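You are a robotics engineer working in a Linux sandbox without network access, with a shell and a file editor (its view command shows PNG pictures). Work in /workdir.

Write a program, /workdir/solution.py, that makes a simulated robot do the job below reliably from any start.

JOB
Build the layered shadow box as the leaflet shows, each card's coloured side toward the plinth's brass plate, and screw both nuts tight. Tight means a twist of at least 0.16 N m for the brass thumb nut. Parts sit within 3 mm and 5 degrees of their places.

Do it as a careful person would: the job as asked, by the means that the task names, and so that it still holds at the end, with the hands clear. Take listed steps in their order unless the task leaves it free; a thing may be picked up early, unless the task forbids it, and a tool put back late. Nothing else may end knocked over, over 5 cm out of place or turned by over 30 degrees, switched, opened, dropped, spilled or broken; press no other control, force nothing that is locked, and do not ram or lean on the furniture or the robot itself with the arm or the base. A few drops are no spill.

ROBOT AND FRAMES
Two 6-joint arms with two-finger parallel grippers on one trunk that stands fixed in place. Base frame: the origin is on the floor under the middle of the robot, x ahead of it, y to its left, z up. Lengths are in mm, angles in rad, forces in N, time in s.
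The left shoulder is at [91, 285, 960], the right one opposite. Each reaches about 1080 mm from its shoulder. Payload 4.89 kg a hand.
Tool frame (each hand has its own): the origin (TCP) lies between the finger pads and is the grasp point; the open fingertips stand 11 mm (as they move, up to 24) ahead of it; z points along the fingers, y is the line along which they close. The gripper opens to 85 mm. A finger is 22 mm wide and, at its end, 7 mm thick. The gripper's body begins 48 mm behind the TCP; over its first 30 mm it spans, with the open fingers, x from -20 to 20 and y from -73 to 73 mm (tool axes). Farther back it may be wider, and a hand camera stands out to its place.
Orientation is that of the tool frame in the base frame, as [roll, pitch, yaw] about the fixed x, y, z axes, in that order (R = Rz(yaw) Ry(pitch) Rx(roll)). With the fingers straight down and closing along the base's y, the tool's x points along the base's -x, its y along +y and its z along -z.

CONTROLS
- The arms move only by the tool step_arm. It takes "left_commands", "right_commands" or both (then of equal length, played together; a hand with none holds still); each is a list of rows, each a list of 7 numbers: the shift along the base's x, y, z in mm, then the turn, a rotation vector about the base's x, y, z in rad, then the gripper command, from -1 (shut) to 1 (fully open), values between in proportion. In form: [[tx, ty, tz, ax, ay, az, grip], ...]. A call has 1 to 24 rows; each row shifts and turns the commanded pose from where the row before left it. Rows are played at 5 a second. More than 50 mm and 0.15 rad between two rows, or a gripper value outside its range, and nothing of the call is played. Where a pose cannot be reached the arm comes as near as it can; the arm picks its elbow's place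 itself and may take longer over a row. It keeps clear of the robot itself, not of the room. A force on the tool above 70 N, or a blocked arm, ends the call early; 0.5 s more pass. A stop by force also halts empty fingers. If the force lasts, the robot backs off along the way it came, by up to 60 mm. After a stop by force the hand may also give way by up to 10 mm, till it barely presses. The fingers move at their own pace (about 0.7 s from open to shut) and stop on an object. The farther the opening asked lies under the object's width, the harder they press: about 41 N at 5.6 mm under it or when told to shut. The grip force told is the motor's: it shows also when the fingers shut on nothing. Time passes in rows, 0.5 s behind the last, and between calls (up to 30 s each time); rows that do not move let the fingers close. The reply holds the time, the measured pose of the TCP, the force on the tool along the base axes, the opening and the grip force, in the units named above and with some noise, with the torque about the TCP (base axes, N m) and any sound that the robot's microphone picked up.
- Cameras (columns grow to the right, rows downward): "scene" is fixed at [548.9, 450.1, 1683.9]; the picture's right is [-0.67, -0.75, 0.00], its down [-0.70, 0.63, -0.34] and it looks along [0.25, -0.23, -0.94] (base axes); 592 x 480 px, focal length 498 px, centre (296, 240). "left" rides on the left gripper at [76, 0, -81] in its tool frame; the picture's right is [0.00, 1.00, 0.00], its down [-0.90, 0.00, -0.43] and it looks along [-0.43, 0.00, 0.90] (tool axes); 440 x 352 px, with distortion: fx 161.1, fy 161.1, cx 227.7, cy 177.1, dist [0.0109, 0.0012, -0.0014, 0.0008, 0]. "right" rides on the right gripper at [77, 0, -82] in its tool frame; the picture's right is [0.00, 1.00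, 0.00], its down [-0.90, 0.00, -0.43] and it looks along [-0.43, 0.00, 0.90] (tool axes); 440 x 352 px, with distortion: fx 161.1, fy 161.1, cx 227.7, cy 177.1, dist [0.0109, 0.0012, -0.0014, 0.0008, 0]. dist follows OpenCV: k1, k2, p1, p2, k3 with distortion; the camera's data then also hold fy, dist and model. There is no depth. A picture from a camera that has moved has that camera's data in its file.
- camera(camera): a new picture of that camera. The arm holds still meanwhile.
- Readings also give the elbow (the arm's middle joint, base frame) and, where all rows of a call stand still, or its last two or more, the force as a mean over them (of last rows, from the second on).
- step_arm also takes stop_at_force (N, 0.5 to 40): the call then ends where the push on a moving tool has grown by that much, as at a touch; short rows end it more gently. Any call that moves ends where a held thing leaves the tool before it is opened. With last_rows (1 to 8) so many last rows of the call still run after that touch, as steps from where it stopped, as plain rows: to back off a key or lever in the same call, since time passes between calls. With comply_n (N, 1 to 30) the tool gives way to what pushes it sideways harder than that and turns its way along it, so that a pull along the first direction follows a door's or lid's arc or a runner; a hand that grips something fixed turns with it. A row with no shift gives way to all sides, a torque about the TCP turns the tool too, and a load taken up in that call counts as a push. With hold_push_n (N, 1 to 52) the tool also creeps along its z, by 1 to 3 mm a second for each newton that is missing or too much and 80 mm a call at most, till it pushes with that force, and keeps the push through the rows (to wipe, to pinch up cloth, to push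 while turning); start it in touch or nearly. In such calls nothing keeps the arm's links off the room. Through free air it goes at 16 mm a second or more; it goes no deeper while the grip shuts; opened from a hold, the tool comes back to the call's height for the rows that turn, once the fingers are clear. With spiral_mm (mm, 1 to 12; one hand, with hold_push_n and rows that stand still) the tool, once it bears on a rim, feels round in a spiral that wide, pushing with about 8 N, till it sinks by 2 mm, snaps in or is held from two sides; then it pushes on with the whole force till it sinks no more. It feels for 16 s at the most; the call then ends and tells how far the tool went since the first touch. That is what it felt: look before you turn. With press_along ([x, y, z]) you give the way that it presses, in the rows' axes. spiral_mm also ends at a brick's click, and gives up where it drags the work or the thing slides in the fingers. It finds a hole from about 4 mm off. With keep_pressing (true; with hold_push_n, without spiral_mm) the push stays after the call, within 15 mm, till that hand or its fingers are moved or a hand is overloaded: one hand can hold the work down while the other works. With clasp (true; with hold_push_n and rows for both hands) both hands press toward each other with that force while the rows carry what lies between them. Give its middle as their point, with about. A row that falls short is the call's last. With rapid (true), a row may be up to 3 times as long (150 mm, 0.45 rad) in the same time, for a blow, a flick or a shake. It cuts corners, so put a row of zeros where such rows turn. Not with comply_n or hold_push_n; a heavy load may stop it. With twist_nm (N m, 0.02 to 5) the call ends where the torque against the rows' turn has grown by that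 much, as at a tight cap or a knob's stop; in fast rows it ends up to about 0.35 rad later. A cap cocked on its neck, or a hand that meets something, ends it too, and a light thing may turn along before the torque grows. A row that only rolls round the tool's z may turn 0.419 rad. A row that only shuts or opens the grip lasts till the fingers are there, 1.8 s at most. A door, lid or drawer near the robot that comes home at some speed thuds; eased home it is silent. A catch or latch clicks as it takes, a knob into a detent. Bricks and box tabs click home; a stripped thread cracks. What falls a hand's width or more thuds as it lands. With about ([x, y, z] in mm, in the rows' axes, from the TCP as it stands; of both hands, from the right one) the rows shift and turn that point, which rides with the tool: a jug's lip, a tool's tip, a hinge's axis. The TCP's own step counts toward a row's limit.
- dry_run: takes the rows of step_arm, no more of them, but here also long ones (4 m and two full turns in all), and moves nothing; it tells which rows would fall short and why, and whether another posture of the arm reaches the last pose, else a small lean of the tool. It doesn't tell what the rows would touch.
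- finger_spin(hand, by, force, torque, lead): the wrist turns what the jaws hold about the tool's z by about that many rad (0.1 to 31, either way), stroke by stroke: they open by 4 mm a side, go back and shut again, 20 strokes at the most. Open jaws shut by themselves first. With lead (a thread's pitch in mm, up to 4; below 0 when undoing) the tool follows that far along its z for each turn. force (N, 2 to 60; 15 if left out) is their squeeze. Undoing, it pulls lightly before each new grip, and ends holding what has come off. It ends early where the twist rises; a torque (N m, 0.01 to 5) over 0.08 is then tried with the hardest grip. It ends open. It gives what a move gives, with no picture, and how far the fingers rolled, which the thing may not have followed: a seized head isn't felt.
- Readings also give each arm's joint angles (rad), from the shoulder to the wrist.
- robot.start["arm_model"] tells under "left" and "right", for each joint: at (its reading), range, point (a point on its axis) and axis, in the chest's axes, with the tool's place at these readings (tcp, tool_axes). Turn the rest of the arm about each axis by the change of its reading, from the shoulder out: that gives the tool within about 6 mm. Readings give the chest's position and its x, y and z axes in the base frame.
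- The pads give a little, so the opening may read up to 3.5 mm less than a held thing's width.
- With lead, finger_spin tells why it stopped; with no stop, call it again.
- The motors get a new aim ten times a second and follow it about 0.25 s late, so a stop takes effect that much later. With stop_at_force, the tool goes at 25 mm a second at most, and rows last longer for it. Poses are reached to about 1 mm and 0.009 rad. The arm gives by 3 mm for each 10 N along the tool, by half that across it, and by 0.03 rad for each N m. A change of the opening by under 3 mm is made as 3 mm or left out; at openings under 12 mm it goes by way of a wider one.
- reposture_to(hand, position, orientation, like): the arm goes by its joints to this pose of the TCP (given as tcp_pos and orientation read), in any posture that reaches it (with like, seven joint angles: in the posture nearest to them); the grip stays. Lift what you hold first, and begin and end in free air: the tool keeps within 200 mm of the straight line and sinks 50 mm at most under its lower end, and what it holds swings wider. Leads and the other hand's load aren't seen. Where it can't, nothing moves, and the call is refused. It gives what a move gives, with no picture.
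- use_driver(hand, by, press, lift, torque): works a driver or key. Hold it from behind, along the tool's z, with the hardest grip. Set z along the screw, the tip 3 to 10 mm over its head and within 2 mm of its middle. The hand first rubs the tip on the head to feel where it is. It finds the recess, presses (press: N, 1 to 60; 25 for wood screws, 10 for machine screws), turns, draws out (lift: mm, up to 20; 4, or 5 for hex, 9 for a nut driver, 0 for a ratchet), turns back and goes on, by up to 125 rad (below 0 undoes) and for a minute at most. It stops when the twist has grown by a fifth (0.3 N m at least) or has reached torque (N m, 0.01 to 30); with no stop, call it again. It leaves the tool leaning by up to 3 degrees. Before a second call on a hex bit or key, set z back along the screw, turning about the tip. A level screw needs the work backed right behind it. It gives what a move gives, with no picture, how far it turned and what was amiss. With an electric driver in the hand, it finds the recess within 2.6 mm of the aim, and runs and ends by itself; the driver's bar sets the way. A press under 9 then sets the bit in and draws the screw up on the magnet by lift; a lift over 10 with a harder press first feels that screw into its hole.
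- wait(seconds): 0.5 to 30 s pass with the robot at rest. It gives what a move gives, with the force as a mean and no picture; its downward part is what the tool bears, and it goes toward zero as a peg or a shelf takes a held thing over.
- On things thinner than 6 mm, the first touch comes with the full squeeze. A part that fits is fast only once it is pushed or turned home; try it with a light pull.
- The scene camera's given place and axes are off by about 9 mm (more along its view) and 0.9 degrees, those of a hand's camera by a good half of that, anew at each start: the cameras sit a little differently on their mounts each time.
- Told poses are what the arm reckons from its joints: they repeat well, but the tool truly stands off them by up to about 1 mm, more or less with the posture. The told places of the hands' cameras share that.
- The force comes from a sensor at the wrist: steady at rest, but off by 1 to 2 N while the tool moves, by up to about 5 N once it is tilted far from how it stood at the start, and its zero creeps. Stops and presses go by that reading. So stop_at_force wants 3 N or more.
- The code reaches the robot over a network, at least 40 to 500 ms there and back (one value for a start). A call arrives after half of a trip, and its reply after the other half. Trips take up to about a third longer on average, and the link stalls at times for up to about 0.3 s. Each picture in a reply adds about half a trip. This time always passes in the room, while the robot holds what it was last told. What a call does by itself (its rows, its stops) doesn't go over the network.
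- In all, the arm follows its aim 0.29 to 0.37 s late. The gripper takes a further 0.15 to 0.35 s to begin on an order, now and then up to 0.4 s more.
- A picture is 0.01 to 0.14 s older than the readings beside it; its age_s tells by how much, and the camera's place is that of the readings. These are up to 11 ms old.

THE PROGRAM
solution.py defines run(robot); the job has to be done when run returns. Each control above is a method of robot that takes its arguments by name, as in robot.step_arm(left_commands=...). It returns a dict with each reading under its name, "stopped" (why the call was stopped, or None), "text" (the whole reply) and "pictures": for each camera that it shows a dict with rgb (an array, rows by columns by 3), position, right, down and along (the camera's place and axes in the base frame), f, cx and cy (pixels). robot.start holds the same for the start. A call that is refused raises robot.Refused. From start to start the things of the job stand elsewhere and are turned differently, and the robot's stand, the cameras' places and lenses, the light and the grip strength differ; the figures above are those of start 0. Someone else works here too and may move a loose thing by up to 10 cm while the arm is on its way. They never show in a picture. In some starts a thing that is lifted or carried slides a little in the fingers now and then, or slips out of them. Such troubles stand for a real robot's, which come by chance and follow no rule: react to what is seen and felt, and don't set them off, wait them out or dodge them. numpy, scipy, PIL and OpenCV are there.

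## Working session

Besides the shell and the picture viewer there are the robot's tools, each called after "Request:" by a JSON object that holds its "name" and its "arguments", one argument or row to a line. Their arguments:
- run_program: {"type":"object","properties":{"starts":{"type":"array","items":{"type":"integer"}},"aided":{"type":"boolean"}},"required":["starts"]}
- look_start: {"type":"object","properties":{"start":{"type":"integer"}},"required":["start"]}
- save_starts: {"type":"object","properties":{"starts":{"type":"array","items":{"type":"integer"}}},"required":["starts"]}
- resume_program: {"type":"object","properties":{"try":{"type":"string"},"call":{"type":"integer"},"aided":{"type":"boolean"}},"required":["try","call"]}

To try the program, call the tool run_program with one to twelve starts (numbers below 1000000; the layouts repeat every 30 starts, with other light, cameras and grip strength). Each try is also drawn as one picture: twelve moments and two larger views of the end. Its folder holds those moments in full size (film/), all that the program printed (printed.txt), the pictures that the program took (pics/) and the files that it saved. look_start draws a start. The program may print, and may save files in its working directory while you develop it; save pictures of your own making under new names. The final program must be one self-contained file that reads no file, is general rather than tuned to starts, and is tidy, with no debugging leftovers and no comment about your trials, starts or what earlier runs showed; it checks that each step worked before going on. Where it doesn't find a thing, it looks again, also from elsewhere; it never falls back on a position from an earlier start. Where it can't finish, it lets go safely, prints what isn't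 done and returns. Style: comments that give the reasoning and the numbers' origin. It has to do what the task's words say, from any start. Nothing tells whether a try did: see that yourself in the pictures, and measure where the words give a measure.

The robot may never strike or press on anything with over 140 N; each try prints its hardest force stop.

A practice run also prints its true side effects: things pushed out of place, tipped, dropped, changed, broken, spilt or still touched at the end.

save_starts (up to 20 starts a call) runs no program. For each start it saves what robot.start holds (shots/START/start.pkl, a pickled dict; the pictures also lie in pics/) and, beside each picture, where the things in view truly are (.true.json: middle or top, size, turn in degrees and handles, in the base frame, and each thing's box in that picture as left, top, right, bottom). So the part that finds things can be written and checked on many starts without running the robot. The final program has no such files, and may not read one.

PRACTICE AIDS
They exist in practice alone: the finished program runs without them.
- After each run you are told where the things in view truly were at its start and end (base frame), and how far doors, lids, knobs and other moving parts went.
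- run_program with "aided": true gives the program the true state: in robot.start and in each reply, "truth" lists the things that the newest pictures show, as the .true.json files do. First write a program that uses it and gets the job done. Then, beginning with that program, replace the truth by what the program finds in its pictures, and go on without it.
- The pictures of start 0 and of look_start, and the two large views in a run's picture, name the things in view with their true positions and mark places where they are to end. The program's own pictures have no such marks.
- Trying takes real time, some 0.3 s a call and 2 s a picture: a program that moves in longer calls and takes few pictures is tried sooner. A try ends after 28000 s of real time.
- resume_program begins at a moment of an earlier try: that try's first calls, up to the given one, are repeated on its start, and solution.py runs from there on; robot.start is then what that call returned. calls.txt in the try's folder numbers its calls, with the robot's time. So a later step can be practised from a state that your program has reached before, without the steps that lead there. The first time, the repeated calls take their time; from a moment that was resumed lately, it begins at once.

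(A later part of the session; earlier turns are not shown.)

```bash
cd /workdir; sed -n 1,480p src/c_job.py
```

```text
# ------------------------------------------------------------------------------- the scene


class World:
    """What is known of the things on the table, and the latest readings."""

    def __init__(self, robot):
        self.robot = robot
        self.readings = robot.start
        self.things = []
        self.built = {}             # parts on the plinth -> their poses in the plinth's frame
        self.fence = Boxes.of()     # the room that a lost part may take up
        self.left, self.right = Arm(self, "left"), Arm(self, "right")

    def all(self, kind):
        return [thing for thing in self.things if thing.kind == kind]

    def one(self, kind):
        return self.all(kind)[0]

    @property
    def room_wall(self):
        return self.one("table").place[1] + ROOM_WALL if self.all("table") else np.inf

    def family(self, thing):
        """The thing with all that is built on it."""
        return [thing, *self.built] if thing.kind == "plinth" else [thing]

    def astray(self, part):
        """Whether a wall, a card or the roof neither stands on the board nor is built in."""
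        return part.kind in SLABS and part not in self.built and (
            tilt_of(part.pose) > 7 or abs(part.place[2] - self.one("board").place[2]) > 5)

    def put(self, thing, pose):
        """Note a thing's pose; what is built on the plinth goes with the plinth."""
        thing.pose = pose
        if thing.kind == "plinth":
            for part, seat in self.built.items():
                part.pose = pose @ seat

    @contextlib.contextmanager
    def supposing(self, poses):
        """Plan for a while as if these things had these poses."""
        real = {thing: thing.pose for thing in self.things}
        for thing, pose in poses.items():
            self.put(thing, pose)
        try:
            yield
        finally:
            for thing, pose in real.items():
                thing.pose = pose

    def obstacles(self, arm, *without, other_at=None):
        """All things but these, and the other arm as it is or as it will be."""
        other = (self.right if arm is self.left else self.left).boxes(other_at)
        return Boxes.join([Boxes(other.frames[0], other.half + 15), self.fence]
                          + [thing.boxes for thing in self.things if thing not in without])


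# ------------------------------------------------------------------------------- grasps

OPEN = {"wall": 38.0, "card": 20.0, "roof": 30.0, "nut": 32.0}
AJAR = {**OPEN, "card": 14.0}                                   # to let go between other parts
WIDE = {"wall": 56.0, "card": 24.0, "roof": 36.0, "nut": 32.0}      # to come from aslant
BAR = 11.0          # the bars round a card's window are 10 to 12 mm wide
LIFT = {"wall": 40.0, "card": 26.0, "roof": 30.0, "nut": 25.0}     # clears pin or holder


class Grasps:
    """One way, or an array of ways, to take a part.

    tool: the tool's pose in the part's frame as the part lies.
    hold: the part's pose in the tool's frame once the pads have squared it up.
    width: how thick the part is there, if it is not taken across its top.
    """

    def __init__(self, part, tool, hold, penalty, width=None):
        self.part, self.tool, self.hold, self.penalty = part, tool, hold, penalty
        self.by_top, self.width = width is None, width or GRIP_WIDTH[part.kind]
        self.opening = (OPEN if self.by_top else WIDE)[part.kind]

    def __getitem__(self, index):
        return Grasps(self.part, self.tool[index], self.hold[index], self.penalty[index],
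                      None if self.by_top else self.width)

    @property
    def pose(self):
        return self.part.pose @ self.tool

    @property
    def clearance(self):
        """Between the open hand and the part itself."""
        return gripper_boxes(self.opening).at(self.tool).gap(WINDOWED.get(self.part.name, self.part.solid), 3.0)

    @property
    def over(self):
        """The tool's pose in the part's frame with the fingers just clear of the part."""
        if not self.by_top:
            return self.tool @ shift(-30 * Z)
        return self.tool @ self.hold @ shift((36 if self.part.kind == "card" else 50) * Z) @ inv(self.hold)


def top_grasps(part, deeper=0):
    """Grasps across the top of a wall, card or roof.

    The pads lie flat on both faces, so the tool may lean within the part's plane. That
    shortens the reach and keeps the forearm off the room's wall. A card also has 4 degrees
    of play in its holder, and tipping it toward the robot adds reach.
    """
    heading, height, depth, most, offsets, tips = {
        "card": (0, CARD_HEIGHT - 6, 15, 50, range(-45, 46, 15), (0, -3.5, 3.5)),
        "wall": (90, WALL_HEIGHT - 10, 19, 30, (0,), (0,)),
        "roof": (0, CREST_TOP - 12, 11, 20, (0,), (0,))}[part.kind]
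    side, lean, offset, tip = np.array(list(itertools.product(
        (0, 180), range(-most, most + 1, 10), offsets, tips)), float).T
    tool = (turn(Z, heading + side) @ shift(offset, 0, height) @ turn(Y, lean) @ DOWN
            @ shift(0, 0, depth + deeper - fingertip(GRIP_WIDTH[part.kind])))
    return Grasps(part, turn(X, tip) @ tool, inv(tool),
                  0.12 * abs(lean) + 0.1 * abs(offset) + abs(tip))


def nut_grasps(nut, heading, lean=0.0, tip=0.0, aside=0.0, depth=6.5):
    """Grasps across a nut's head.

    The tool leans from the nut's axis about the closing line, and the closing line is tipped
    out of the head's plane, which the squeeze makes good by tipping the nut. The head's
    middle lies `depth` inside the fingertips and `aside` of the pads' middle.
    """
    head = shift(0, 0, NUT_HEAD) @ turn(Z, heading)
    tool = turn(Y, lean) @ DOWN @ shift(-aside, 0, depth - fingertip(GRIP_WIDTH["nut"]))
    penalty = 0.05 * abs(lean) + 0.2 * abs(tip) + 0.2 * abs(aside) + 0.5 * abs(depth - 6.5)
    return Grasps(nut, head @ turn(X, tip) @ tool, inv(head @ tool), penalty + 0 * heading, GRIP_WIDTH["nut"])


def edge_grasps(part, edge, side, offset, lean, tip=0.0, aside=0.0, depth=16.0):
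    """Grasps across a slab's faces at one of its edges, numbered round from the top.

    Where there is little room under the edge, the tool is tipped about it, so that one finger
    slips under it like a shovel. `offset` along the edge and `aside` between the pads are
    shares of the room that there is.
    """
    slab, (width, thickness, height) = SLABS[part.kind]
    edge, side = np.floor(edge), np.floor(side)
    along, out = np.where(edge % 2, height, width) / 2, np.where(edge % 2, width, height) / 2
    rim = slab @ turn(Y, 90 * edge) @ shift(offset * (along - 8), 0, out) @ turn(Y, lean) @ turn(Z, 180 * side) @ DOWN
    corner, tool = shift(0, np.sign(tip) * thickness / 2, 0), shift(0, 0, depth - fingertip(thickness))
    tipped = corner @ turn(X, -tip) @ inv(corner) @ shift(0, aside * (WIDE[part.kind] - thickness) / 2, 0)
    penalty = (0.2 * abs(tip) + np.maximum(abs(tip) - 42, 0) + 0.08 * abs(lean) + 2 * abs(aside)
               + 0.6 * (16 - depth) + 5 * (edge > 0))
    return Grasps(part, rim @ tipped @ tool, inv(rim @ tool), penalty, thickness)


def rim_grasps(part):
    """Grasps all round the edges of a slab that is in free air."""
    grasps = edge_grasps(part, *np.array(list(itertools.product(
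        range(4), (0, 1), np.linspace(-0.9, 0.9, 7), (-45, -20, 0, 20, 45), [0], [0], (16, 10)))).T)
    return grasps[grasps.clearance > 1]


def bar_grasps(card, bar, face, side, offset, lean, tip, depth):
    """Grasps across a bar round a card's window, from either face, with one finger in the window.

    Bar 0 is the top one, and bars -1 and 1 are those at its sides. The tool may lean along the
    bar and be tipped about it. The pads reach `depth` past the middle of the bar's thickness, and
    farther where only a corner of them gets there.
    """
    bar, face, side = np.floor([bar, face, side])
    middle = (shift(57 * bar, 0, np.where(bar, 55, 94)) @ turn(Y, 90 * bar) @ shift(offset, 0, 0)
              @ turn(X, 90 + 180 * face) @ turn(Z, 180 * side))
    tool = (shift(0, 0, -depth - 0.1 * abs(tip) - 0.06 * abs(lean)) @ turn(Y, lean) @ DOWN
            @ shift(11 * np.clip(lean / 10, -1, 1), 0, -fingertip(BAR)))
    penalty = 19 - depth + 0.12 * abs(lean) + 0.4 * abs(tip)
    # The squeeze squares a bar this thin up only in part.
    return Grasps(card, middle @ turn(X, tip) @ tool, inv(middle @ turn(X, tip / 2) @ tool), penalty, BAR)


def search(rate, limits, dice, repeats=2):
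    """The best (merit, numbers) within these limits. In a tight place the free grasps are few,
    so they are drawn at random, again and again around the best so far."""
    low, high = np.array(limits, float).T
    numbers = dice.uniform(low, high, (4000, len(low)))
    for spread in (0.12, 0.09, 0.06, 0.04, 0.03, 0.02, 0.01, 0.0):
        merit = rate(*numbers.T)
        elite = numbers[np.argsort(-merit)[:25]]
        around = np.repeat(elite, 16, axis=0)
        around += spread * (high - low) * dice.normal(size=around.shape) * (dice.random(around.shape) < 0.7)
        numbers = np.vstack([elite, np.clip(around, low, high - 1e-6)])
    best = merit.max(), elite[0]
    return max(best, search(rate, limits, dice, repeats - 1), key=first) if repeats and -6 < best[0] < 0 else best


# ------------------------------------------------------------------------------- the job

# How high over its seat a part first meets a rod or a groove, and where it waits to be looked
# at: high enough for a part that has slid by 10 mm in the fingers.
MOUTH = {"wall": ROD_TOP - PLINTH_TOP, "card": WALL_HEIGHT, "roof": 20.0, "nut": 12.0}
HOVER = {kind: height + (9 if kind == "nut" else 16) for kind, height in MOUTH.items()}


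def wall_seat(end):
    return shift(end * WALL_X, 0, PLINTH_TOP) @ turn(Z, 90 + 90 * end)


def card_seat(layer):
    return shift(0, GROOVE_PITCH * (3 - layer), PLINTH_TOP)


def nut_seat(end):
    return shift(end * ROD_X, 0, PLINTH_TOP + WALL_HEIGHT + ROOF_THICKNESS)


ROOF_SEAT = shift(0, 0, PLINTH_TOP + WALL_HEIGHT)
NUT_BITE = 6.0      # how high over the roof a nut takes the thread, whose pitch is 1 mm
TWIST = 0.22        # N m: the 0.16 asked for, with a reserve for the wrist sensor's error
PARK = {"left": shift(500, 370, 1080) @ DOWN, "right": shift(480, -250, 1050) @ DOWN}


def both(one, other):
    """Joint merit of two stages: a fault in either outweighs any ease."""
    faults = np.minimum(one, 0) + np.minimum(other, 0)
    return np.where(faults < 0, faults, one + other)


class Job:
    def __init__(self, robot):
        self.world = World(robot)
        self.arm, self.helper = self.world.left, self.world.right
        self.sight = Sight(self.world)
        self.seats = {}             # parts -> their poses in the plinth's frame
        self.taken_from = {}        # parts -> where they last rested
        self.turns = collections.Counter()      # nuts -> their turns on the rods
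        self.baffled = collections.Counter()    # parts -> how often no grasp was found
        self.misses = []            # tool poses at which a grasp has failed
        self.dice = np.random.default_rng(0)

    @property
    def plinth(self):
        return self.world.one("plinth")

    # -- choosing

    def rate(self, stages, opening, *ignored, helper_at=None):
        """Merit of each of several ways for the left hand, given as arrays of tool poses to
        pass. It is below zero for a way that touches something or is out of reach, and the
        lower the worse, so that a search can climb out."""
        spare = np.min([self.arm.spare(poses) for poses in stages], axis=0)
        gap = np.full(len(spare), -30.0)
        fixed = self.world.obstacles(self.arm, *ignored, other_at=helper_at)
        near = np.flatnonzero(spare > -30)
        for k in range(0, len(near), 200):
            some = near[k:k + 200]
            gap[some] = np.min([self.arm.boxes(poses[some], opening).gap(fixed, 10.0)
                                for poses in stages], axis=0)
        fault = np.minimum(gap - 1.0, 0) + 0.5 * np.minimum(spare, 0)
        ease = 30 + 2 * np.minimum(gap, 3) + 0.5 * gap + 0.35 * np.minimum(spare, 25)
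        return np.where(fault < 0, fault, ease)

    def lift(self, grasps):
        """The way that frees the gripped part; one that has fallen may be deep among others."""
        part = grasps.part
        fallen = part.dropped is not None and norm(part.place - self.taken_from[part][:3, 3]) > 10
        if self.world.astray(part) or fallen and part.kind != "nut" and part not in self.world.built:
            across = (part.pose @ SLABS[part.kind][0])[:3, 1]
            return 130 * Z + 40 * across[2] * across * (1, 1, 0)    # and away from what it leans on
        return LIFT[part.kind] * ((grasps.pose @ grasps.hold)[..., :3, 2] if grasps.by_top else Z)

    def rate_taking(self, grasps):
        part, poses = grasps.part, grasps.pose
        merit = self.rate([poses, part.pose @ grasps.over, shift(self.lift(grasps)) @ poses], grasps.opening, part)
        if part.kind != "nut":      # nothing else may be between the pads, but a rod inside a wall
            jaws = Boxes.of((-11, 11, -grasps.opening / 2, grasps.opening / 2, -20, fingertip(grasps.opening)))
            others = Boxes.join([thing.boxes for thing in self.world.things if thing not in (part, self.plinth)])
            merit = both(merit, jaws.at(poses).gap(others, 0.0))
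        merit = np.where(merit > 0, np.maximum(merit - grasps.penalty, 0.01 * merit), merit)
        for miss in self.misses:
            merit[(merit > 0) & (norm((poses - miss) * (40, 40, 40, 1), axis=(1, 2)) < 16)] *= 0.6
        return merit

    def rate_fitting(self, part, holds, seat):
        over = shift(HOVER[part.kind] * Z) @ self.plinth.pose @ seat @ inv(holds)
        helper_at = (PARK["right"] if part.kind == "wall" else self.sight.post)[None]
        merit = self.rate([over], OPEN[part.kind], part, helper_at=helper_at)
        if part.kind != "card":
            return merit
        lowered = shift(0, 0, -self.room_under(over)) @ over
        return both(merit, np.minimum(self.rate([lowered], AJAR["card"], part, helper_at=helper_at), 0))

    def room_under(self, poses):
        """The fingers do not fit between two cards, so they may sink to 3 mm over the walls' tops."""
        tips = (poses @ shift(fingertip(0) * Z))[..., 2, 3] - 11 * abs(poses[..., 2, 0])
        return tips - (self.plinth.pose @ ROOF_SEAT)[2, 3] - 3

    def choose_top_grasp(self, part, seats):
        """The best (merit, grasp, seat) for moving a wall, card or roof to one of the seats."""
        grasps = top_grasps(part)
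        taking = self.rate_taking(grasps)
        options = []
        for seat in seats:
            merit = both(taking, self.rate_fitting(part, grasps.hold, seat))
            options.append((merit.max(), grasps[np.argmax(merit)], seat))
        return max(options, key=first)

    def choose_any_grasp(self, part):
        """The best (merit, grasp) for just picking up a wall, card or roof, however it lies."""
        def best(kind, *limits):
            def rate(*numbers):
                grasps = kind(part, *numbers)
                return both(self.rate_taking(grasps), 2 * (grasps.clearance - 1))

            merit, numbers = search(rate, limits, self.dice)
            return merit, kind(part, *numbers)

        # Tipped by more than 55 degrees, the pads would push the part out.
        options = [best(edge_grasps, (0, 4), (0, 2), (-1, 1), (-50, 50), (-55, 55), (-1, 1), (6, 16))]
        if part.name in WINDOWED:
            options += [best(bar_grasps, (bar, bar + 1), (0, 2), (0, 2), (-36, 36), (-70, 70), (-20, 20), (0.4, 8))
                        for bar in (-1, 0, 1)]
        return max(options, key=first)

    def choose_nut_grasp(self, nut, rests):
        """The best (merit, grasp, rest) for moving a nut to one of the resting poses."""
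        def rate_setting(holds):
            return np.array([self.rate([shift(up * Z) @ rest @ inv(holds) for up in (1, 30)], OPEN["nut"], nut)
                             for rest in rests])

        def rate(*numbers):
            grasps = nut_grasps(nut, *numbers)
            taking, setting = self.rate_taking(grasps), np.full(len(numbers[0]), -100.0)
            some = np.argsort(-taking)[:150]
            setting[some] = rate_setting(grasps.hold[some]).max(0)
            return both(taking, setting)

        merit, numbers = search(rate, ((-20, 380), (-170, 170), (-15, 15), (-6, 6), (2, 7.5)), self.dice)
        grasp = nut_grasps(nut, *numbers)
        return merit, grasp, rests[np.argmax(rate_setting(grasp.hold[None]))]

    # -- taking and setting down

    def park(self, arm):
        arm.travel(PARK[arm.hand])

    def grip(self, arm, grasp):
        """Grip the part, after a last look at one that has been out of sight for long."""
        part = grasp.part
        arm.travel(part.pose @ grasp.over, grasp.opening)
        if not self.world.astray(part) and not self.sight.confirm(part):
            raise Trouble(f"the {part.name} is not where it was")
        arm.settle(part.pose @ grasp.over, fingertip(grasp.width) * Z)
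        self.misses.append(grasp.pose)
        way = between(part.pose @ grasp.over, grasp.pose)[0]
        # A bar gives the pads so little hold that they go on until they touch what it lies on.
        if arm.feel(way + 3 * (grasp.width == BAR) * unit(way), 6) and between(arm.pose, grasp.pose)[0] @ unit(way) > 2:
            raise Trouble(f"the fingers met something on their way to the {part.name}")
        arm.grip(0.0)
        # A part that the pads have to tip holds them apart until it is lifted.
        tip = norm(between(grasp.tool, inv(grasp.hold))[1])
        if not -2 < arm.opening - grasp.width < 2 + 0.35 * tip:
            raise Trouble(f"the fingers closed to {arm.opening:.1f} mm on the {part.name}")
        self.misses.pop()
        arm.load, arm.hold = part, grasp.hold
        proper = part.kind == "nut" or grasp.by_top and not self.world.astray(part)
        arm.first_hold = grasp.hold if proper else None

    def take(self, grasp):
        arm, part = self.arm, grasp.part
        self.grip(arm, grasp)
        lift = self.lift(grasp)
        self.taken_from[part], part.dropped = part.pose, None
        if arm.play(arm.rows(lift, step=10.0) + arm.rows(), stop_at_force=25):
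            raise Trouble(f"the {part.name} is caught on something")

    def hover(self, seat):
        """Bring the load over its seat, and correct by what the cameras show of both."""
        arm = self.arm

        def goal():
            return shift(HOVER[arm.load.kind] * Z) @ self.plinth.pose @ seat @ inv(arm.hold)

        for look in range(4):
            arm.travel(goal())
            if not self.sight.check_load() and look == 0:
                self.sight.find_again(self.plinth, self.plinth.pose)
                continue
            way, spin = between(arm.pose, goal())
            if norm(way * (1, 1, 0.25)) < 3 and norm(spin) < 1.5:
                arm.settle(goal(), arm.hold[:3, 3])
                return
        raise Trouble(f"the {arm.load.name} does not come to rest over its place")

    def off_seat(self, part, seat):
        """The way from the seat to the part."""
        return part.place - (self.plinth.pose @ seat)[:3, 3]

    def lower(self, seat, height, force, speed=25.0):
        """Lower the load to this height over its seat, or until it touches.

        The joints' play lets the tool stray by 2 mm as it starts to sink. So it is steered
        back between short steps, down to where the load meets its rod or its grooves.
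        """
        arm, load = self.arm, self.arm.load
        for _ in range(6):
            off = self.off_seat(load, seat)
            if off[2] > MOUTH[load.kind] + 1 and arm.feel(-off * (1, 1, 0) - 4 * Z, force, speed):
                return
        arm.feel((height - self.off_seat(load, seat)[2]) * Z, force, speed)

    def thread(self, seat, height, enough, force, speed):
        """Lower the load down its rod to this height over its seat. If it stops short of
        `enough`, press lightly and circle until its hole finds the rod."""
        arm, load = self.arm, self.arm.load
        for _ in range(4):
            self.lower(seat, height, force, speed)
            if self.off_seat(load, seat)[2] < enough:
                # The circling may have dragged the plinth along.
                self.world.put(self.plinth, shift(self.off_seat(load, seat) * (1, 1, 0)) @ self.plinth.pose)
                return
            arm.play(arm.rows() * 3, hold_push_n=6, spiral_mm=4 if load.kind == "wall" else 3,
                     press_along=[0, 0, -1])
        raise Trouble(f"the {load.name} does not go onto its rod")

    def thread_roof(self, seat):
        """Lower the roof down both rods. Pressed on a rod's tip it would swing round in the pads,
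        so it only taps, in rings whose spacing is about the holes' play of 1.25 mm."""
        arm, roof = self.arm, self.arm.load
        taps = [(0, 0)] + [(1.35 * ring, 60 * k / ring) for ring in (1, 2) for k in range(6 * ring)]
        for yaw, (radius, heading) in [*zip([0] * 19, taps), *itertools.product((0.8, -0.8), taps[:7])]:
            aim = seat @ turn(Z, heading) @ shift(radius * X) @ turn(Z, yaw - heading)
            # Not quite down: landing flat on both walls gives a hard knock.
            height = min(self.off_seat(roof, seat)[2] + 9, HOVER["roof"])
            arm.follow([shift(height * Z) @ self.plinth.pose @ aim @ inv(arm.hold)], step=5.0)
            self.lower(aim, 3.0, 3, 4.0)
            if self.off_seat(roof, seat)[2] < 13:
                self.world.put(self.plinth, self.plinth.pose @ aim @ inv(seat))
                return
        raise Trouble("the roof does not go onto its rods")

    def back_off(self, distance=35.0):
        """Draw the hand away: straight up, or by the way that leaves more room."""
        arm, pose = self.arm, self.arm.pose
        behind, home = -pose[:3, 2], unit((Posture(1, pose[None]).shoulder - pose[:3, 3]) * (1, 1, 0))
        ways = distance * unit(np.array([Z] if arm.load else [Z, Z + behind, behind, Z + 0.4 * home]))
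        fixed = self.world.obstacles(arm, arm.load)
        merit = []
        for way in ways:
            poses = sweep(pose, shift(way) @ pose, 5.0)[1:]
            room = np.minimum(arm.boxes(poses).gap(fixed, 3.0), arm.spare(poses) + 3)
            merit.append(room.mean() - 0.1 * len(merit))
        arm.follow([shift(ways[np.argmax(merit)]) @ pose], step=15.0)

    def press_home(self, part):
        """Push the part down with the shut fingertips, and feel whether it is in its seat.
        A wall is pushed beside its rod. No part is let go more than 20 mm over its seat."""
        arm, grasps, seat = self.arm, top_grasps(part), self.seats[part]
        self.world.built[part], part.pose = seat, self.plinth.pose @ seat
        top = carry(part.pose, {"wall": (-3, 22, WALL_HEIGHT), "card": (0, 0, CARD_HEIGHT),
                                "roof": (0, 0, CREST_TOP)}[part.kind])
        poses = np.array([frame(top, pose[:3, 2], pose[:3, 0]) for pose in grasps.pose])
        corners = shift(11 * np.sign(poses[:, 2, 0].round(1)), 0, -fingertip(0))    # the lower one touches
        poses = poses @ corners
        best = np.argmax(self.rate([shift(up * Z) @ poses for up in (8, 28)], 12.0, part) - 3 * grasps.penalty)
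        arm.travel(shift(28 * Z) @ poses[best], 0.0)
        arm.feel(-34 * Z, 7, speed=8.0)
        height = (arm.pose @ inv(corners[best]))[2, 3] - top[2]
        if abs(height) > 2.5:
            del self.world.built[part]
            part.pose = shift(max(height, 0) * Z) @ part.pose
        self.back_off()
        return part in self.world.built

    # -- mishaps

    def attempt(self, step, part):
        """Do a step with a part until it works; after a mishap get clear and find the part again."""
        guesses = None
        for _ in range(10):
            try:
                if guesses is not None:
                    self.recover(part, guesses)
```

```bash
cd /workdir; sed -n 480,943p src/c_job.py
```

```text
                    self.recover(part, guesses)
                    guesses = None
                return step(part)
            except Slipped as trouble:
                print(f"Looking for it, because {trouble}.")
                guesses = self.landings(part)
            except Trouble as trouble:
                print(f"Trying again, because {trouble}.")
                guesses = [part.pose] if guesses is None else guesses
        raise GiveUp(f"ten attempts with the {part.name} have failed")

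    def landings(self, part):
        """Where a part may be that has just slipped: back where it was, or in its seat. Of the
        parts that fall from elsewhere, only a nut stays about as it comes down."""
        seats = [self.plinth.pose @ self.seats[part]] if part in self.seats else []
        near = [pose for pose in [self.taken_from[part], *seats] if norm((pose[:3, 3] - part.place)[:2]) < 15
                and part.place[2] - pose[2, 3] < HOVER[part.kind] + 20]
        part.pose = part.dropped = shift((self.world.one("board").place[2] - part.place[2]) * Z) @ part.pose
        return near or [part.pose] * (part.kind == "nut")

    def at_seat(self, part):
        return (part in self.seats and tilt_of(part.pose) < 7
                and norm(self.off_seat(part, self.seats[part]) * (1, 1, 0.2)) < 4)

    def recover(self, part, guesses):
        arm, world = self.arm, self.world
        if arm.load or self.helper.load:
            self.back_off(15.0)
            return
        arm.grip(max(arm.opening, AJAR[part.kind]))
        self.back_off()
        if part in world.built:
            self.sight.find_again(self.plinth, self.plinth.pose)
            return
        part.pose = guesses[-1] if guesses else part.pose
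        if not (self.at_seat(part) and part.kind != "nut"
                and np.isfinite(self.sight.height_over_seat(part, self.seats[part]))):
            world.built.pop(part, None)
            self.park(self.helper)
            self.sight.find_again(part, *guesses)
        if self.at_seat(part) and part.kind != "nut":
            self.press_home(part)

    # -- changing the hold

    def meeting(self, giver, taker, grasps, least):
        """The giver's pose and one of these grasps for passing the load over the front of the
        board, with the hands at least so far apart, or None if there is no room for that."""
        world, dice, part = self.world, self.dice, giver.load
        fingers = gripper_boxes(grasps.opening)
        apart = np.flatnonzero(fingers.at(grasps.tool).gap(fingers.at(inv(giver.hold)), 60.0) > least)
        if not len(apart):
            return None
        grasps = grasps[dice.choice(apart, 20000)]
        poses = world.one("board").pose @ shift(dice.uniform((-140, -190, 170), (-60, 0, 290), (20000, 3)))
        poses[:, :3, :3] = Rotation.from_quat(dice.normal(size=(20000, 4))).as_matrix()
        poses = poses @ shift(-part.middle)
        giving = poses @ inv(giver.hold)
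        stages = {giver: (giving, giving @ shift(-40 * Z)), taker: (poses @ grasps.tool, poses @ grasps.over)}
        merit = np.min([arm.spare(stage) for arm in stages for stage in stages[arm]], axis=0)
        merit = np.where(merit > 8, merit.clip(0, 30) - grasps.penalty
                         - 8 * sum(stages[arm][0][:, 2, 2] for arm in stages), -np.inf)
        best = np.argsort(-merit)[:300]
        things, taking = self.sight.blinds(part), [taker.boxes(stage[best], grasps.opening) for stage in stages[taker]]
        free = (np.isfinite(merit[best]) & np.all([boxes.gap(things) > 20 for boxes in taking], axis=0)
                & (giver.laden(giving[best], grasps.opening).gap(world.obstacles(giver, part)) > 25)
                & (taking[0].gap(giver.boxes(giving[best]), 60.0) > least - 1))
        if not free.any():
            return None
        choice = dice.choice(best[free][:3])
        return giving[choice], grasps[choice]

    def hand_over(self, giver, taker, wanted):
        """Pass the load to the other hand, by one of the wanted grasps or else by any."""
        part = giver.load
        self.park(taker)
        # The robot keeps its hands about 40 mm apart; their boxes' corners may be nearer.
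        plans = (self.meeting(giver, taker, grasps, least)
                 for least in (45, 40, 35, 29) for grasps in (wanted, rim_grasps(part)))
        plan = next(filter(None, plans), None)
        if plan is None:
            raise Trouble(f"there is no room to pass the {part.name} from hand to hand")
        giving, grasp = plan
        giver.travel(giving)
        try:
            self.grip(taker, grasp)
        except Trouble:
            taker.grip(grasp.opening)
            taker.follow([part.pose @ grasp.over], step=15.0)
            raise
        giver.release(grasp.opening)
        giver.follow([giver.pose @ shift(-40 * Z)], step=15.0)

    def show(self, part):
        """Hold the part's front toward the right arm, and let its camera measure the hold."""
        arm = self.arm
        self.park(self.helper)
        yaw, height = np.array(list(itertools.product(range(0, 360, 20), (290, 330)))).T
        poses = self.world.one("board").pose @ shift(-100, -40, height) @ turn(Z, yaw) @ DOWN
        free = (arm.laden(poses, arm.opening).gap(self.world.obstacles(arm, part)) > 12) & (arm.spare(poses) > 8)
        facing = (poses @ arm.hold @ SLABS[part.kind][0])[:, :3, 1] @ (0.6, 0.8, 0)
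        arm.travel(poses[np.argmax(3 * free + facing - height / 400)])
        self.sight.measure_hold()
        self.park(self.helper)

    def fitting_grasps(self, part):
        grasps = top_grasps(part)
        return grasps[self.rate_fitting(part, grasps.hold, self.seats[part]) > 0]

    def helping_grasps(self, part):
        """Grasps for the right hand that leave room for the left one at the part's top."""
        grasps = rim_grasps(part)
        fingers = gripper_boxes(grasps.opening)
        left = fingers.at(self.fitting_grasps(part).tool)
        return grasps[np.array([left.gap(fingers.at(tool), 60.0).max() > 50 for tool in grasps.tool])]

    def regrasp(self, part):
        """Measure a makeshift hold. If the part cannot be fitted by it, the right hand takes the
        part, and the left one takes it back by its top."""
        arm, helper = self.arm, self.helper
        for _ in range(5):
            if helper.load:
                self.hand_over(helper, arm, self.fitting_grasps(part))
            self.show(part)
            # The pads lie flat on the part's faces, which tells more than the pictures do.
            tool, top = inv(arm.hold), top_grasps(part).tool[0]
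            flat = 1 - abs(top[:3, 1].round())
            hold = inv(frame(*(flat * tool[:3, k] for k in (3, 2, 0))))
            lower = ((top - tool) @ shift(fingertip(0) * Z))[2, 3]
            if (max(map(norm, between(hold, arm.hold))) < 8 and tilt_of(tool) > 120 and lower < 16
                    and self.rate_fitting(part, hold[None], self.seats[part])[0] > 0):
                arm.hold = arm.first_hold = hold
                return
            self.hand_over(arm, helper, self.helping_grasps(part))
        raise Trouble(f"the {part.name} is still not held by its top")

    # -- walls, cards and roof

    def fit(self, part):
        """Take a wall, a card or the roof to its seat."""
        arm = self.arm
        if part in self.world.built:        # it has slipped right into its seat
            return
        if not (arm.load or self.helper.load):
            seats = [self.seats[part]] + [self.seats[part] @ turn(Z, 180)] * (part.kind == "roof")
            merit, grasp, self.seats[part] = self.choose_top_grasp(part, seats)
            if merit < 0:
                self.park(self.helper)
                merit, grasp = self.choose_any_grasp(part)
            # The hand's boxes have up to 6 mm of air, which is used once new looks show no other way.
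            if merit < -min(1 + 2.5 * self.baffled[part], 6):
                self.baffled[part] += 1
                self.sight.find_again(part)     # something else may have passed for it
                raise Trouble(f"the fingers cannot get at the {part.name}")
            self.take(grasp)
        if not arm.load or arm.first_hold is None:
            self.regrasp(part)
        seat = self.seats[part]
        self.hover(seat)
        if part.kind == "wall":
            # One that stops lower than 20 mm has slid in the fingers or stands on its dowels,
            # and drops home when it is let go.
            self.thread(seat, 1.0, 20.0, 8, 25.0)
        elif part.kind == "roof":
            self.thread_roof(seat)
        else:
            self.lower_card(seat)
        arm.release(AJAR[part.kind])
        part.pose = self.plinth.pose @ seat
        self.back_off()
        # Close to the camera, things look up to 2 mm higher than they are.
        if self.sight.height_over_seat(part, seat) > 2 and not self.press_home(part):
            raise Trouble(f"the {part.name} does not sit in its place")

    def lower_card(self, seat):
        """Lower the card as far as the fingers may go; it slides the last bit down its grooves."""
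        arm, over = self.arm, self.arm.pose
        room = self.room_under(over)
        self.lower(seat, self.off_seat(arm.load, seat)[2] - room, 6)
        if over[2, 3] - arm.pose[2, 3] < room - 1.5:
            arm.follow([over], step=10.0)
            raise Trouble(f"the {arm.load.name} does not go into its grooves")

    # -- the plinth

    def within_reach(self, pose, reserve):
        """Whether all that is left can be fitted to a plinth in this pose, with this reserve."""
        parts = [part for part in self.seats if part not in self.world.built and part.kind != "nut"
                 and self.rate_taking(top_grasps(part)).max() > 0]
        with self.world.supposing({self.plinth: shift(reserve * X) @ pose}):
            return all(self.choose_top_grasp(part, [self.seats[part]])[0] > 0 for part in parts)

    def better_plinth_pose(self):
        """Where the plinth should stand, or None if it stands well enough.

        It has to face roughly toward or away from the robot, for the right hand to see the
        cards go in, and the grooves at its back must be within reach.
        """
        board = self.world.one("board").pose
        now = inv(board) @ self.plinth.pose
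        askew = (yaw_of(now) + 90 + 180) % 360 - 180
        if min(abs(askew), 180 - abs(askew)) < 25 and self.within_reach(self.plinth.pose, 3):
            return None
        for x in np.arange(min(now[0, 3], 80), -40, -5):
            pose = board @ shift(x, 0, 0) @ turn(Z, -90 if abs(askew) < 120 else 90)
            if self.within_reach(pose, 14):     # a dragged plinth lags and springs back by up to 10 mm
                return pose
        raise GiveUp("there is no place for the plinth within reach")

    def plinth_way(self, goal):
        """Plinth poses to the goal: slide to where there is most room, turn, slide on."""
        start, world = self.plinth.pose, self.world
        fixed = Boxes.join([thing.boxes for thing in world.things if thing not in world.built
                            and thing.kind in ("holder", "pin", "card", "wall", "leaflet")])
        ways = []
        for x, y in itertools.product(range(-36, 25, 6), (-6, 0, 6)):
            arrive, leave = start.copy(), shift(x, y, 0) @ goal
            arrive[:3, 3] = leave[:3, 3]
            stops = [start, arrive, leave, goal] if norm(between(start, goal)[1]) > 10 else [start, goal]
            way = np.concatenate([sweep(a, b, 25.0)[1:] for a, b in zip(stops, stops[1:])])
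            boxes = SOLIDS["plinth"].at(way)
            # Nudging the loose roof does no harm, as it is looked for again before it is taken.
            room = boxes.gap(fixed, 6.0).min() + 0.3 * boxes.gap(world.one("roof").boxes, 4.0).min()
            ways.append((room - 0.01 * np.hypot(x, y), way))
        return max(ways, key=first)[1]

    def drag_plinth(self, wall):
        """Slide the plinth to a better place; the wall on its rod and pegs is the handle."""
        arm = self.arm
        for _ in range(4):
            goal = self.better_plinth_pose()
            if goal is None:
                return
            way = self.plinth_way(goal) @ self.world.built[wall]
            grasps = top_grasps(wall, deeper=15)
            reach = np.min([arm.spare(pose @ grasps.tool) for pose in way], axis=0)
            merit = both(self.rate_taking(grasps), np.minimum(reach, 25))
            if merit.max() < 0:
                break
            self.grip(arm, grasps[np.argmax(merit)])
            poses = [arm.pose, *(way @ inv(arm.hold))]
            rows = [row for a, b in zip(poses, poses[1:]) for row in arm.rows(*between(a, b), 6.0, 3.0)]
            arm.play(rows + arm.rows() * 2, stop_at_force=30)
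            dragged = arm.pose @ arm.hold @ inv(self.world.built[wall])
            self.world.put(self.plinth, shift(*dragged[:2, 3], goal[2, 3]) @ turn(Z, yaw_of(dragged)))
            arm.release(OPEN["wall"])
            self.back_off(60.0)
            self.sight.find_again(self.plinth, self.plinth.pose)
        if self.better_plinth_pose() is not None:
            raise GiveUp("the plinth cannot be brought within reach")

    # -- the nuts

    def spin_grasp(self, nut):
        """The best (merit, grasp) along the nut's axis, as turning it needs."""
        grasps = nut_grasps(nut, np.arange(0.0, 360, 10))
        merit = self.rate_taking(grasps) - Posture(1, grasps.pose).roll / 90
        return merit.max(), grasps[np.argmax(merit)]

    def free_spot(self, nut):
        """An open place on the board from which the nut is easy to take."""
        board = self.world.one("board")
        grid = np.array([(x, y) for x in range(-140, 1, 20) for y in range(-220, 221, 20)])
        spots = np.array([board.pose @ shift(x, y, 0) for x, y in grid])
        fixed = self.world.obstacles(self.arm, nut, board, self.world.one("table"))
        room = Boxes.of((-12, 12, -12, 12, 0, 120)).at(spots).gap(fixed, 70.0)
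        reach = self.arm.spare(shift(30 * Z) @ spots @ DOWN)
        merit = room + 2 * np.minimum(room, 35) + np.minimum(reach, 40) - 0.1 * norm(grid - (-110, 0), axis=1)
        return spots[np.argmax(merit)]

    def plan_staging(self, nut):
        """The best (merit, grasp, rest) for moving a nut to the open, upright if possible.

        If the fingers can only get at its underside, it is first laid on its side, with its
        top toward the robot or sideways, so that the next grasp can stand it up. Where there
        is no room for that either, it is moved as it lies.
        """
        spot, spins = self.free_spot(nut), turn(Z, np.arange(0, 360, 20))
        choices = [spins[::3]]
        if tilt_of(nut.pose) > 60:
            # The pads stand out past a nut on its side, so it is let go 3 mm over the board.
            choices += [shift(15 * Z) @ turn(Z, heading) @ turn(Y, -90) @ spins @ shift(-NUT_HEAD * Z)
                        for heading in (0, 80, -80)]
        if tilt_of(nut.pose) > 8 and norm(nut.place - spot[:3, 3]) > 40:
            lying = shift(-nut.place) @ nut.pose
            choices.append(spins[::3] @ shift(-carry(lying, OUTLINES["nut"].point)[:, 2].min() * Z) @ lying)
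        for stances in choices:
            plan = self.choose_nut_grasp(nut, spot @ stances)
            if plan[0] > 0:
                break
        return plan

    def rake(self, nut):
        """Draw a nut 45 mm toward the open with one finger of the wide open hand, which reaches
        farther than a grasp does."""
        arm, homeward = self.arm, unit(self.free_spot(nut)[:3, 3] - nut.place)

        def stages(side, *numbers):
            aside = np.sign(side) * (85 - OPEN["nut"]) / 2
            hook = nut_grasps(nut, *numbers).pose @ shift(0, aside, fingertip(OPEN["nut"]) - fingertip(85))
            pull = unit((hook @ shift(0, aside, 0) - hook)[..., :3, 3] * (1, 1, 0))
            return [shift(30 * Z) @ hook, hook, shift(45 * pull) @ hook], pull @ homeward

        def rate(*numbers):
            poses, gain = stages(*numbers)
            return both(self.rate(poses, 85.0, nut), 30 * (gain - 0.5))

        merit, numbers = search(rate, ((-1, 1), (-20, 380), (-80, 80), (-20, 20), (-6, 6), (1.5, 7.5)), self.dice)
        if merit < -4:      # the hand's boxes have about that much air in their corners
            raise GiveUp("a nut lies where the fingers cannot get at it")
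        over, hook, end = stages(*numbers)[0]
        arm.travel(over, 85.0)
        arm.settle(over)
        arm.feel(between(arm.pose, hook)[0], 4, speed=10.0)
        arm.feel(between(hook, end)[0], 6, speed=15.0)
        guess = shift(between(hook, arm.pose)[0] * (1, 1, 0)) @ nut.pose
        self.back_off()
        self.sight.find_again(nut, guess)

    def stage_nut(self, nut):
        """Move a nut that lies askew or in a tight place to the open."""
        merit, grasp, rest = self.plan_staging(nut)
        if merit < 0:
            self.rake(nut)
            return
        self.take(grasp)
        self.arm.travel(shift(25 * Z) @ rest @ inv(grasp.hold))
        self.arm.feel(-24 * Z, 4, speed=15.0)
        self.arm.release(OPEN["nut"] + 4)
        nut.pose = rest
        self.back_off()
        self.sight.find_again(nut, rest)

    def rescue_nuts(self):
        """Fetch the nuts that can be taken now but that the finished box would shut in."""
        finished = {part: self.plinth.pose @ seat for part, seat in self.seats.items() if part.kind != "nut"}
        for nut in self.world.all("nut"):
            with self.world.supposing(finished):
                later = self.plan_staging(nut)[0]
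            if later < 80 and self.plan_staging(nut)[0] > max(later + 4, 70):
                self.attempt(self.stage_nut, nut)

    def spin(self, direction, **options):
        """Turn the nut on its rod of pitch 1 until the robot tells why it stopped; returns
        that and the turns made. One call makes about three turns."""
        turns = 0.0
        for _ in range(4):
            reply = self.world.robot.finger_spin(hand="left", by=31 * direction, lead=direction, **options)
            turns += abs(reply["fingers rolled"]) / (2 * np.pi)
            stopped = self.arm.take(reply)
            if stopped:
                break
        return str(stopped), turns

    def put_on_rod(self, nut):
        arm = self.arm
        if arm.load is None:
            for _ in range(6):
                merit, grasp = self.spin_grasp(nut)
                if merit > 35 and tilt_of(nut.pose) < 8:        # 35 leaves about 2 mm of room
                    break
                self.stage_nut(nut)
            else:
                raise Trouble("the nut does not come to stand upright")
            self.take(grasp)
        # The nut is round, so the tool may come to the rod with any roll.
        seat = inv(self.plinth.pose) @ shift((self.plinth.pose @ self.seats[nut])[:3, 3])
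        self.seats[nut] = seat @ inv(frame(np.zeros(3), Z, (inv(arm.hold) @ inv(DOWN))[:3, 0]))
        self.hover(self.seats[nut])
        self.thread(self.seats[nut], 3.5, NUT_BITE + 2.5, 3, 6.0)
        self.turns[nut] = 0.0

    def fit_nut(self, nut):
        arm = self.arm
        if arm.load is None and self.at_seat(nut):      # an earlier attempt has left it on its rod
            nut.pose = shift(max(NUT_BITE - self.turns[nut], 0) * Z) @ self.plinth.pose @ self.seats[nut]
            self.grip(arm, self.spin_grasp(nut)[1])
        else:
            self.put_on_rod(nut)
        arm.load = None
        stopped, turns = self.spin(1, force=15, torque=TWIST)
        self.turns[nut] += turns
        arm.asked = OPEN["nut"]
        if "torque asked for" not in stopped or arm.opening < GRIP_WIDTH["nut"]:
            raise Trouble("the nut has not come tight")
        if self.turns[nut] < NUT_BITE - 1.5:
            self.spin(-1, force=30)
            arm.grip(0.0)
            arm.load = nut
            raise Trouble("the nut jammed before it was down")
        self.world.built[nut], nut.pose = self.seats[nut], self.plinth.pose @ self.seats[nut]
        self.back_off()

    # -- all of it

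    def build(self):
        world, sight = self.world, self.sight
        self.park(self.helper)
        sight.survey()
        shoulder = Posture(1, DOWN[None]).shoulder
        ends = sorted((1, -1), key=lambda e: norm((self.plinth.pose @ wall_seat(e))[:3, 3] - shoulder))
        walls = sorted(world.all("wall"), key=lambda wall: wall.place[0])
        cards = sorted(world.all("card"), key=lambda card: LAYERS.index(card.name))
        self.seats = {**{wall: wall_seat(end) for wall, end in zip(walls, ends)},
                      **{card: card_seat(layer) for layer, card in enumerate(cards)},
                      world.one("roof"): ROOF_SEAT}
        self.rescue_nuts()
        self.attempt(self.fit, walls[0])
        self.attempt(self.drag_plinth, walls[0])
        self.attempt(self.fit, walls[1])
        sight.calibrate_right([sight.watch()])
        for card in cards:
            self.attempt(self.fit, card)
        self.park(self.helper)
        sight.find_nuts([], 12)
        self.rescue_nuts()
        self.attempt(self.fit, world.one("roof"))
        self.park(self.helper)
        sight.find_nuts([], 12)
        for nut, end in zip(world.all("nut"), ends):
            self.seats[nut] = nut_seat(end)
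            self.attempt(self.fit_nut, nut)
        if len(world.all("nut")) < 2:
            raise GiveUp("a nut is nowhere to be seen")

    def bring_back(self, arm):
        """Bring the load over where it came from, or else low over a free place on the board."""
        part, back = arm.load, self.taken_from[arm.load]
        if arm.first_hold is not None and tilt_of(back) < 7:
            goal = shift(LIFT[part.kind] * Z) @ back @ inv(arm.hold)
        else:
            x, y, yaw = np.array(list(itertools.product(range(-130, 1, 30), range(-200, 201, 40), range(0, 360, 30)))).T
            height = 20 + max(carry(arm.hold, OUTLINES[part.name].point)[:, 2].max(), fingertip(0))
            poses = self.world.one("board").pose @ shift(x, y, height) @ turn(Z, yaw) @ DOWN
            room = arm.laden(poses, OPEN[part.kind]).gap(self.world.obstacles(arm, part, self.world.one("board")))
            goal = poses[np.argmax(np.minimum(room, arm.spare(poses)))]
        arm.travel(goal)

    def withdraw(self):
        """Set down what a hand still holds, and take both hands clear of the work."""
        for arm in sorted((self.helper, self.arm), key=lambda arm: arm.load is not None):
            with contextlib.suppress(Trouble):
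                if arm.load:
                    self.bring_back(arm)
            with contextlib.suppress(Trouble):
                if arm.load:
                    arm.feel(-300 * Z, 4)
                    arm.release(OPEN[arm.load.kind])
                    arm.follow([arm.pose @ shift(-30 * Z)], step=15.0)
            with contextlib.suppress(Trouble):
                self.park(arm)


def run(robot):
    job = Job(robot)
    try:
        job.build()
    except Exception as reason:     # whatever has gone wrong, the hands have to let go safely
        left = collections.Counter(("wall", "wall", *LAYERS, "roof", "nut", "nut"))
        left.subtract(part.name for part in job.world.built)
        print(f"Stopped, because {reason}. Not fitted: {', '.join(left.elements())}.")
    else:
        print("The shadow box is built and both nuts are tight.")
    job.withdraw()
```

```bash
cd /workdir; grep -n "" runs/027_start387/log.txt | sed -n 1,400p | cut -c1-220 | grep -n -i "wall\|plinth\|feel\|play" | sed -n 1,90p
```

```text
2:2:t=27 #5 match True plinth [904.9 304.5 819.5] yaw 90.0 tilt 0.0 | err [-0.1 -0.5 -0.5] yaw -90.0 tilt 0 sup 0.50  (14s)
5:5:t=27 #5 match True plinth [904.9 304.5 819.5] yaw -90.0 tilt 0.0 | err [-0.1 -0.5 -0.5] yaw -90.0 tilt 0 sup 0.50  (16s)
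6:6:t=27 #5 match True wall [768.7 121.8 799.5] yaw -179.8 tilt 0.0 | err [-0.3 -1.2  0.5] yaw 180.0 tilt 0 sup 0.55  (13s)
7:7:t=27 #5 match True wall [708.4 122.  799.5] yaw 0.1 tilt 0.0 | err [-0.6 -1.   0.5] yaw 0.0 tilt 0 sup 0.61  (13s)
14:14:t=83 #10 confirm True wall [709.2 122.2 799.5] yaw -0.1 tilt 0.0 | err [ 0.2 -0.8  0.5] yaw 0.0 tilt 0 sup 0.78  (1s)
15:15:t=97 #11 check_load True wall [904.5 370.9 956.1] yaw -90.0 tilt 0.2 | err [-0.5 -0.1  0.1] yaw -90.0 tilt 0 sup 0.59  (1s)
16:16:t=112 #11 thread  wall [904.8 371.5 821.3] yaw -90.3 tilt 0.2 | err [  -0.2    0.5 -134.7] yaw -90.0 tilt 0 sup 0.59  (14s)
17:17:t=116 #12 height_over_seat 0.2 wall [905.3 371.7 819.5] yaw -90.3 tilt 0.0 | err [ 0.3 -0.3  0.5] yaw -90.0 tilt 0 sup 0.72  (1s)
18:18:t=124 #13 confirm True wall [905.5 371.5 819.6] yaw -90.2 tilt 0.1 | err [ 0.5 -0.5  0.6] yaw -90.0 tilt 0 sup 0.53  (1s)
19:19:t=144 #15 find_again  plinth [901.8 305.8 819.5] yaw -88.7 tilt 0.0 | err [-0.2 -0.2 -0.5] yaw -88.0 tilt 0 sup 0.51  (5s)
20:20:t=154 #16 confirm True wall [900.  372.3 819.5] yaw -88.5 tilt 0.1 | err [-0.  -0.7  0.5] yaw -88.0 tilt 0 sup 0.55  (1s)
21:21:t=175 #18 find_again  plinth [899.6 306.3 819.5] yaw -88.0 tilt 0.0 | err [-0.4  0.3 -0.5] yaw -88.0 tilt 0 sup 0.50  (5s)
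22:22:t=185 #19 confirm True wall [897.1 372.4 819.5] yaw -87.8 tilt 0.1 | err [ 0.1 -0.6  0.5] yaw -88.0 tilt 0 sup 0.55  (1s)
23:23:t=209 #21 find_again  plinth [887.2 304.6 819.5] yaw -87.9 tilt 0.0 | err [ 0.2 -0.4 -0.5] yaw -88.0 tilt 0 sup 0.54  (5s)
24:24:t=217 #22 confirm True wall [885.1 371.2 819.6] yaw -87.9 tilt 0.1 | err [ 0.1 -0.8  0.6] yaw -88.0 tilt 0 sup 0.54  (1s)
25:25:t=236 #24 find_again  plinth [885.9 304.2 819.5] yaw -88.2 tilt 0.0 | err [-0.1  0.2 -0.5] yaw -88.0 tilt 0 sup 0.54  (5s)
26:26:PRINT Stopped, because the plinth cannot be brought within reach. Not fitted: wall, yellow card, pink card, purple card, blue card, green card, black card, clear pane, roof, nut, nut.
```

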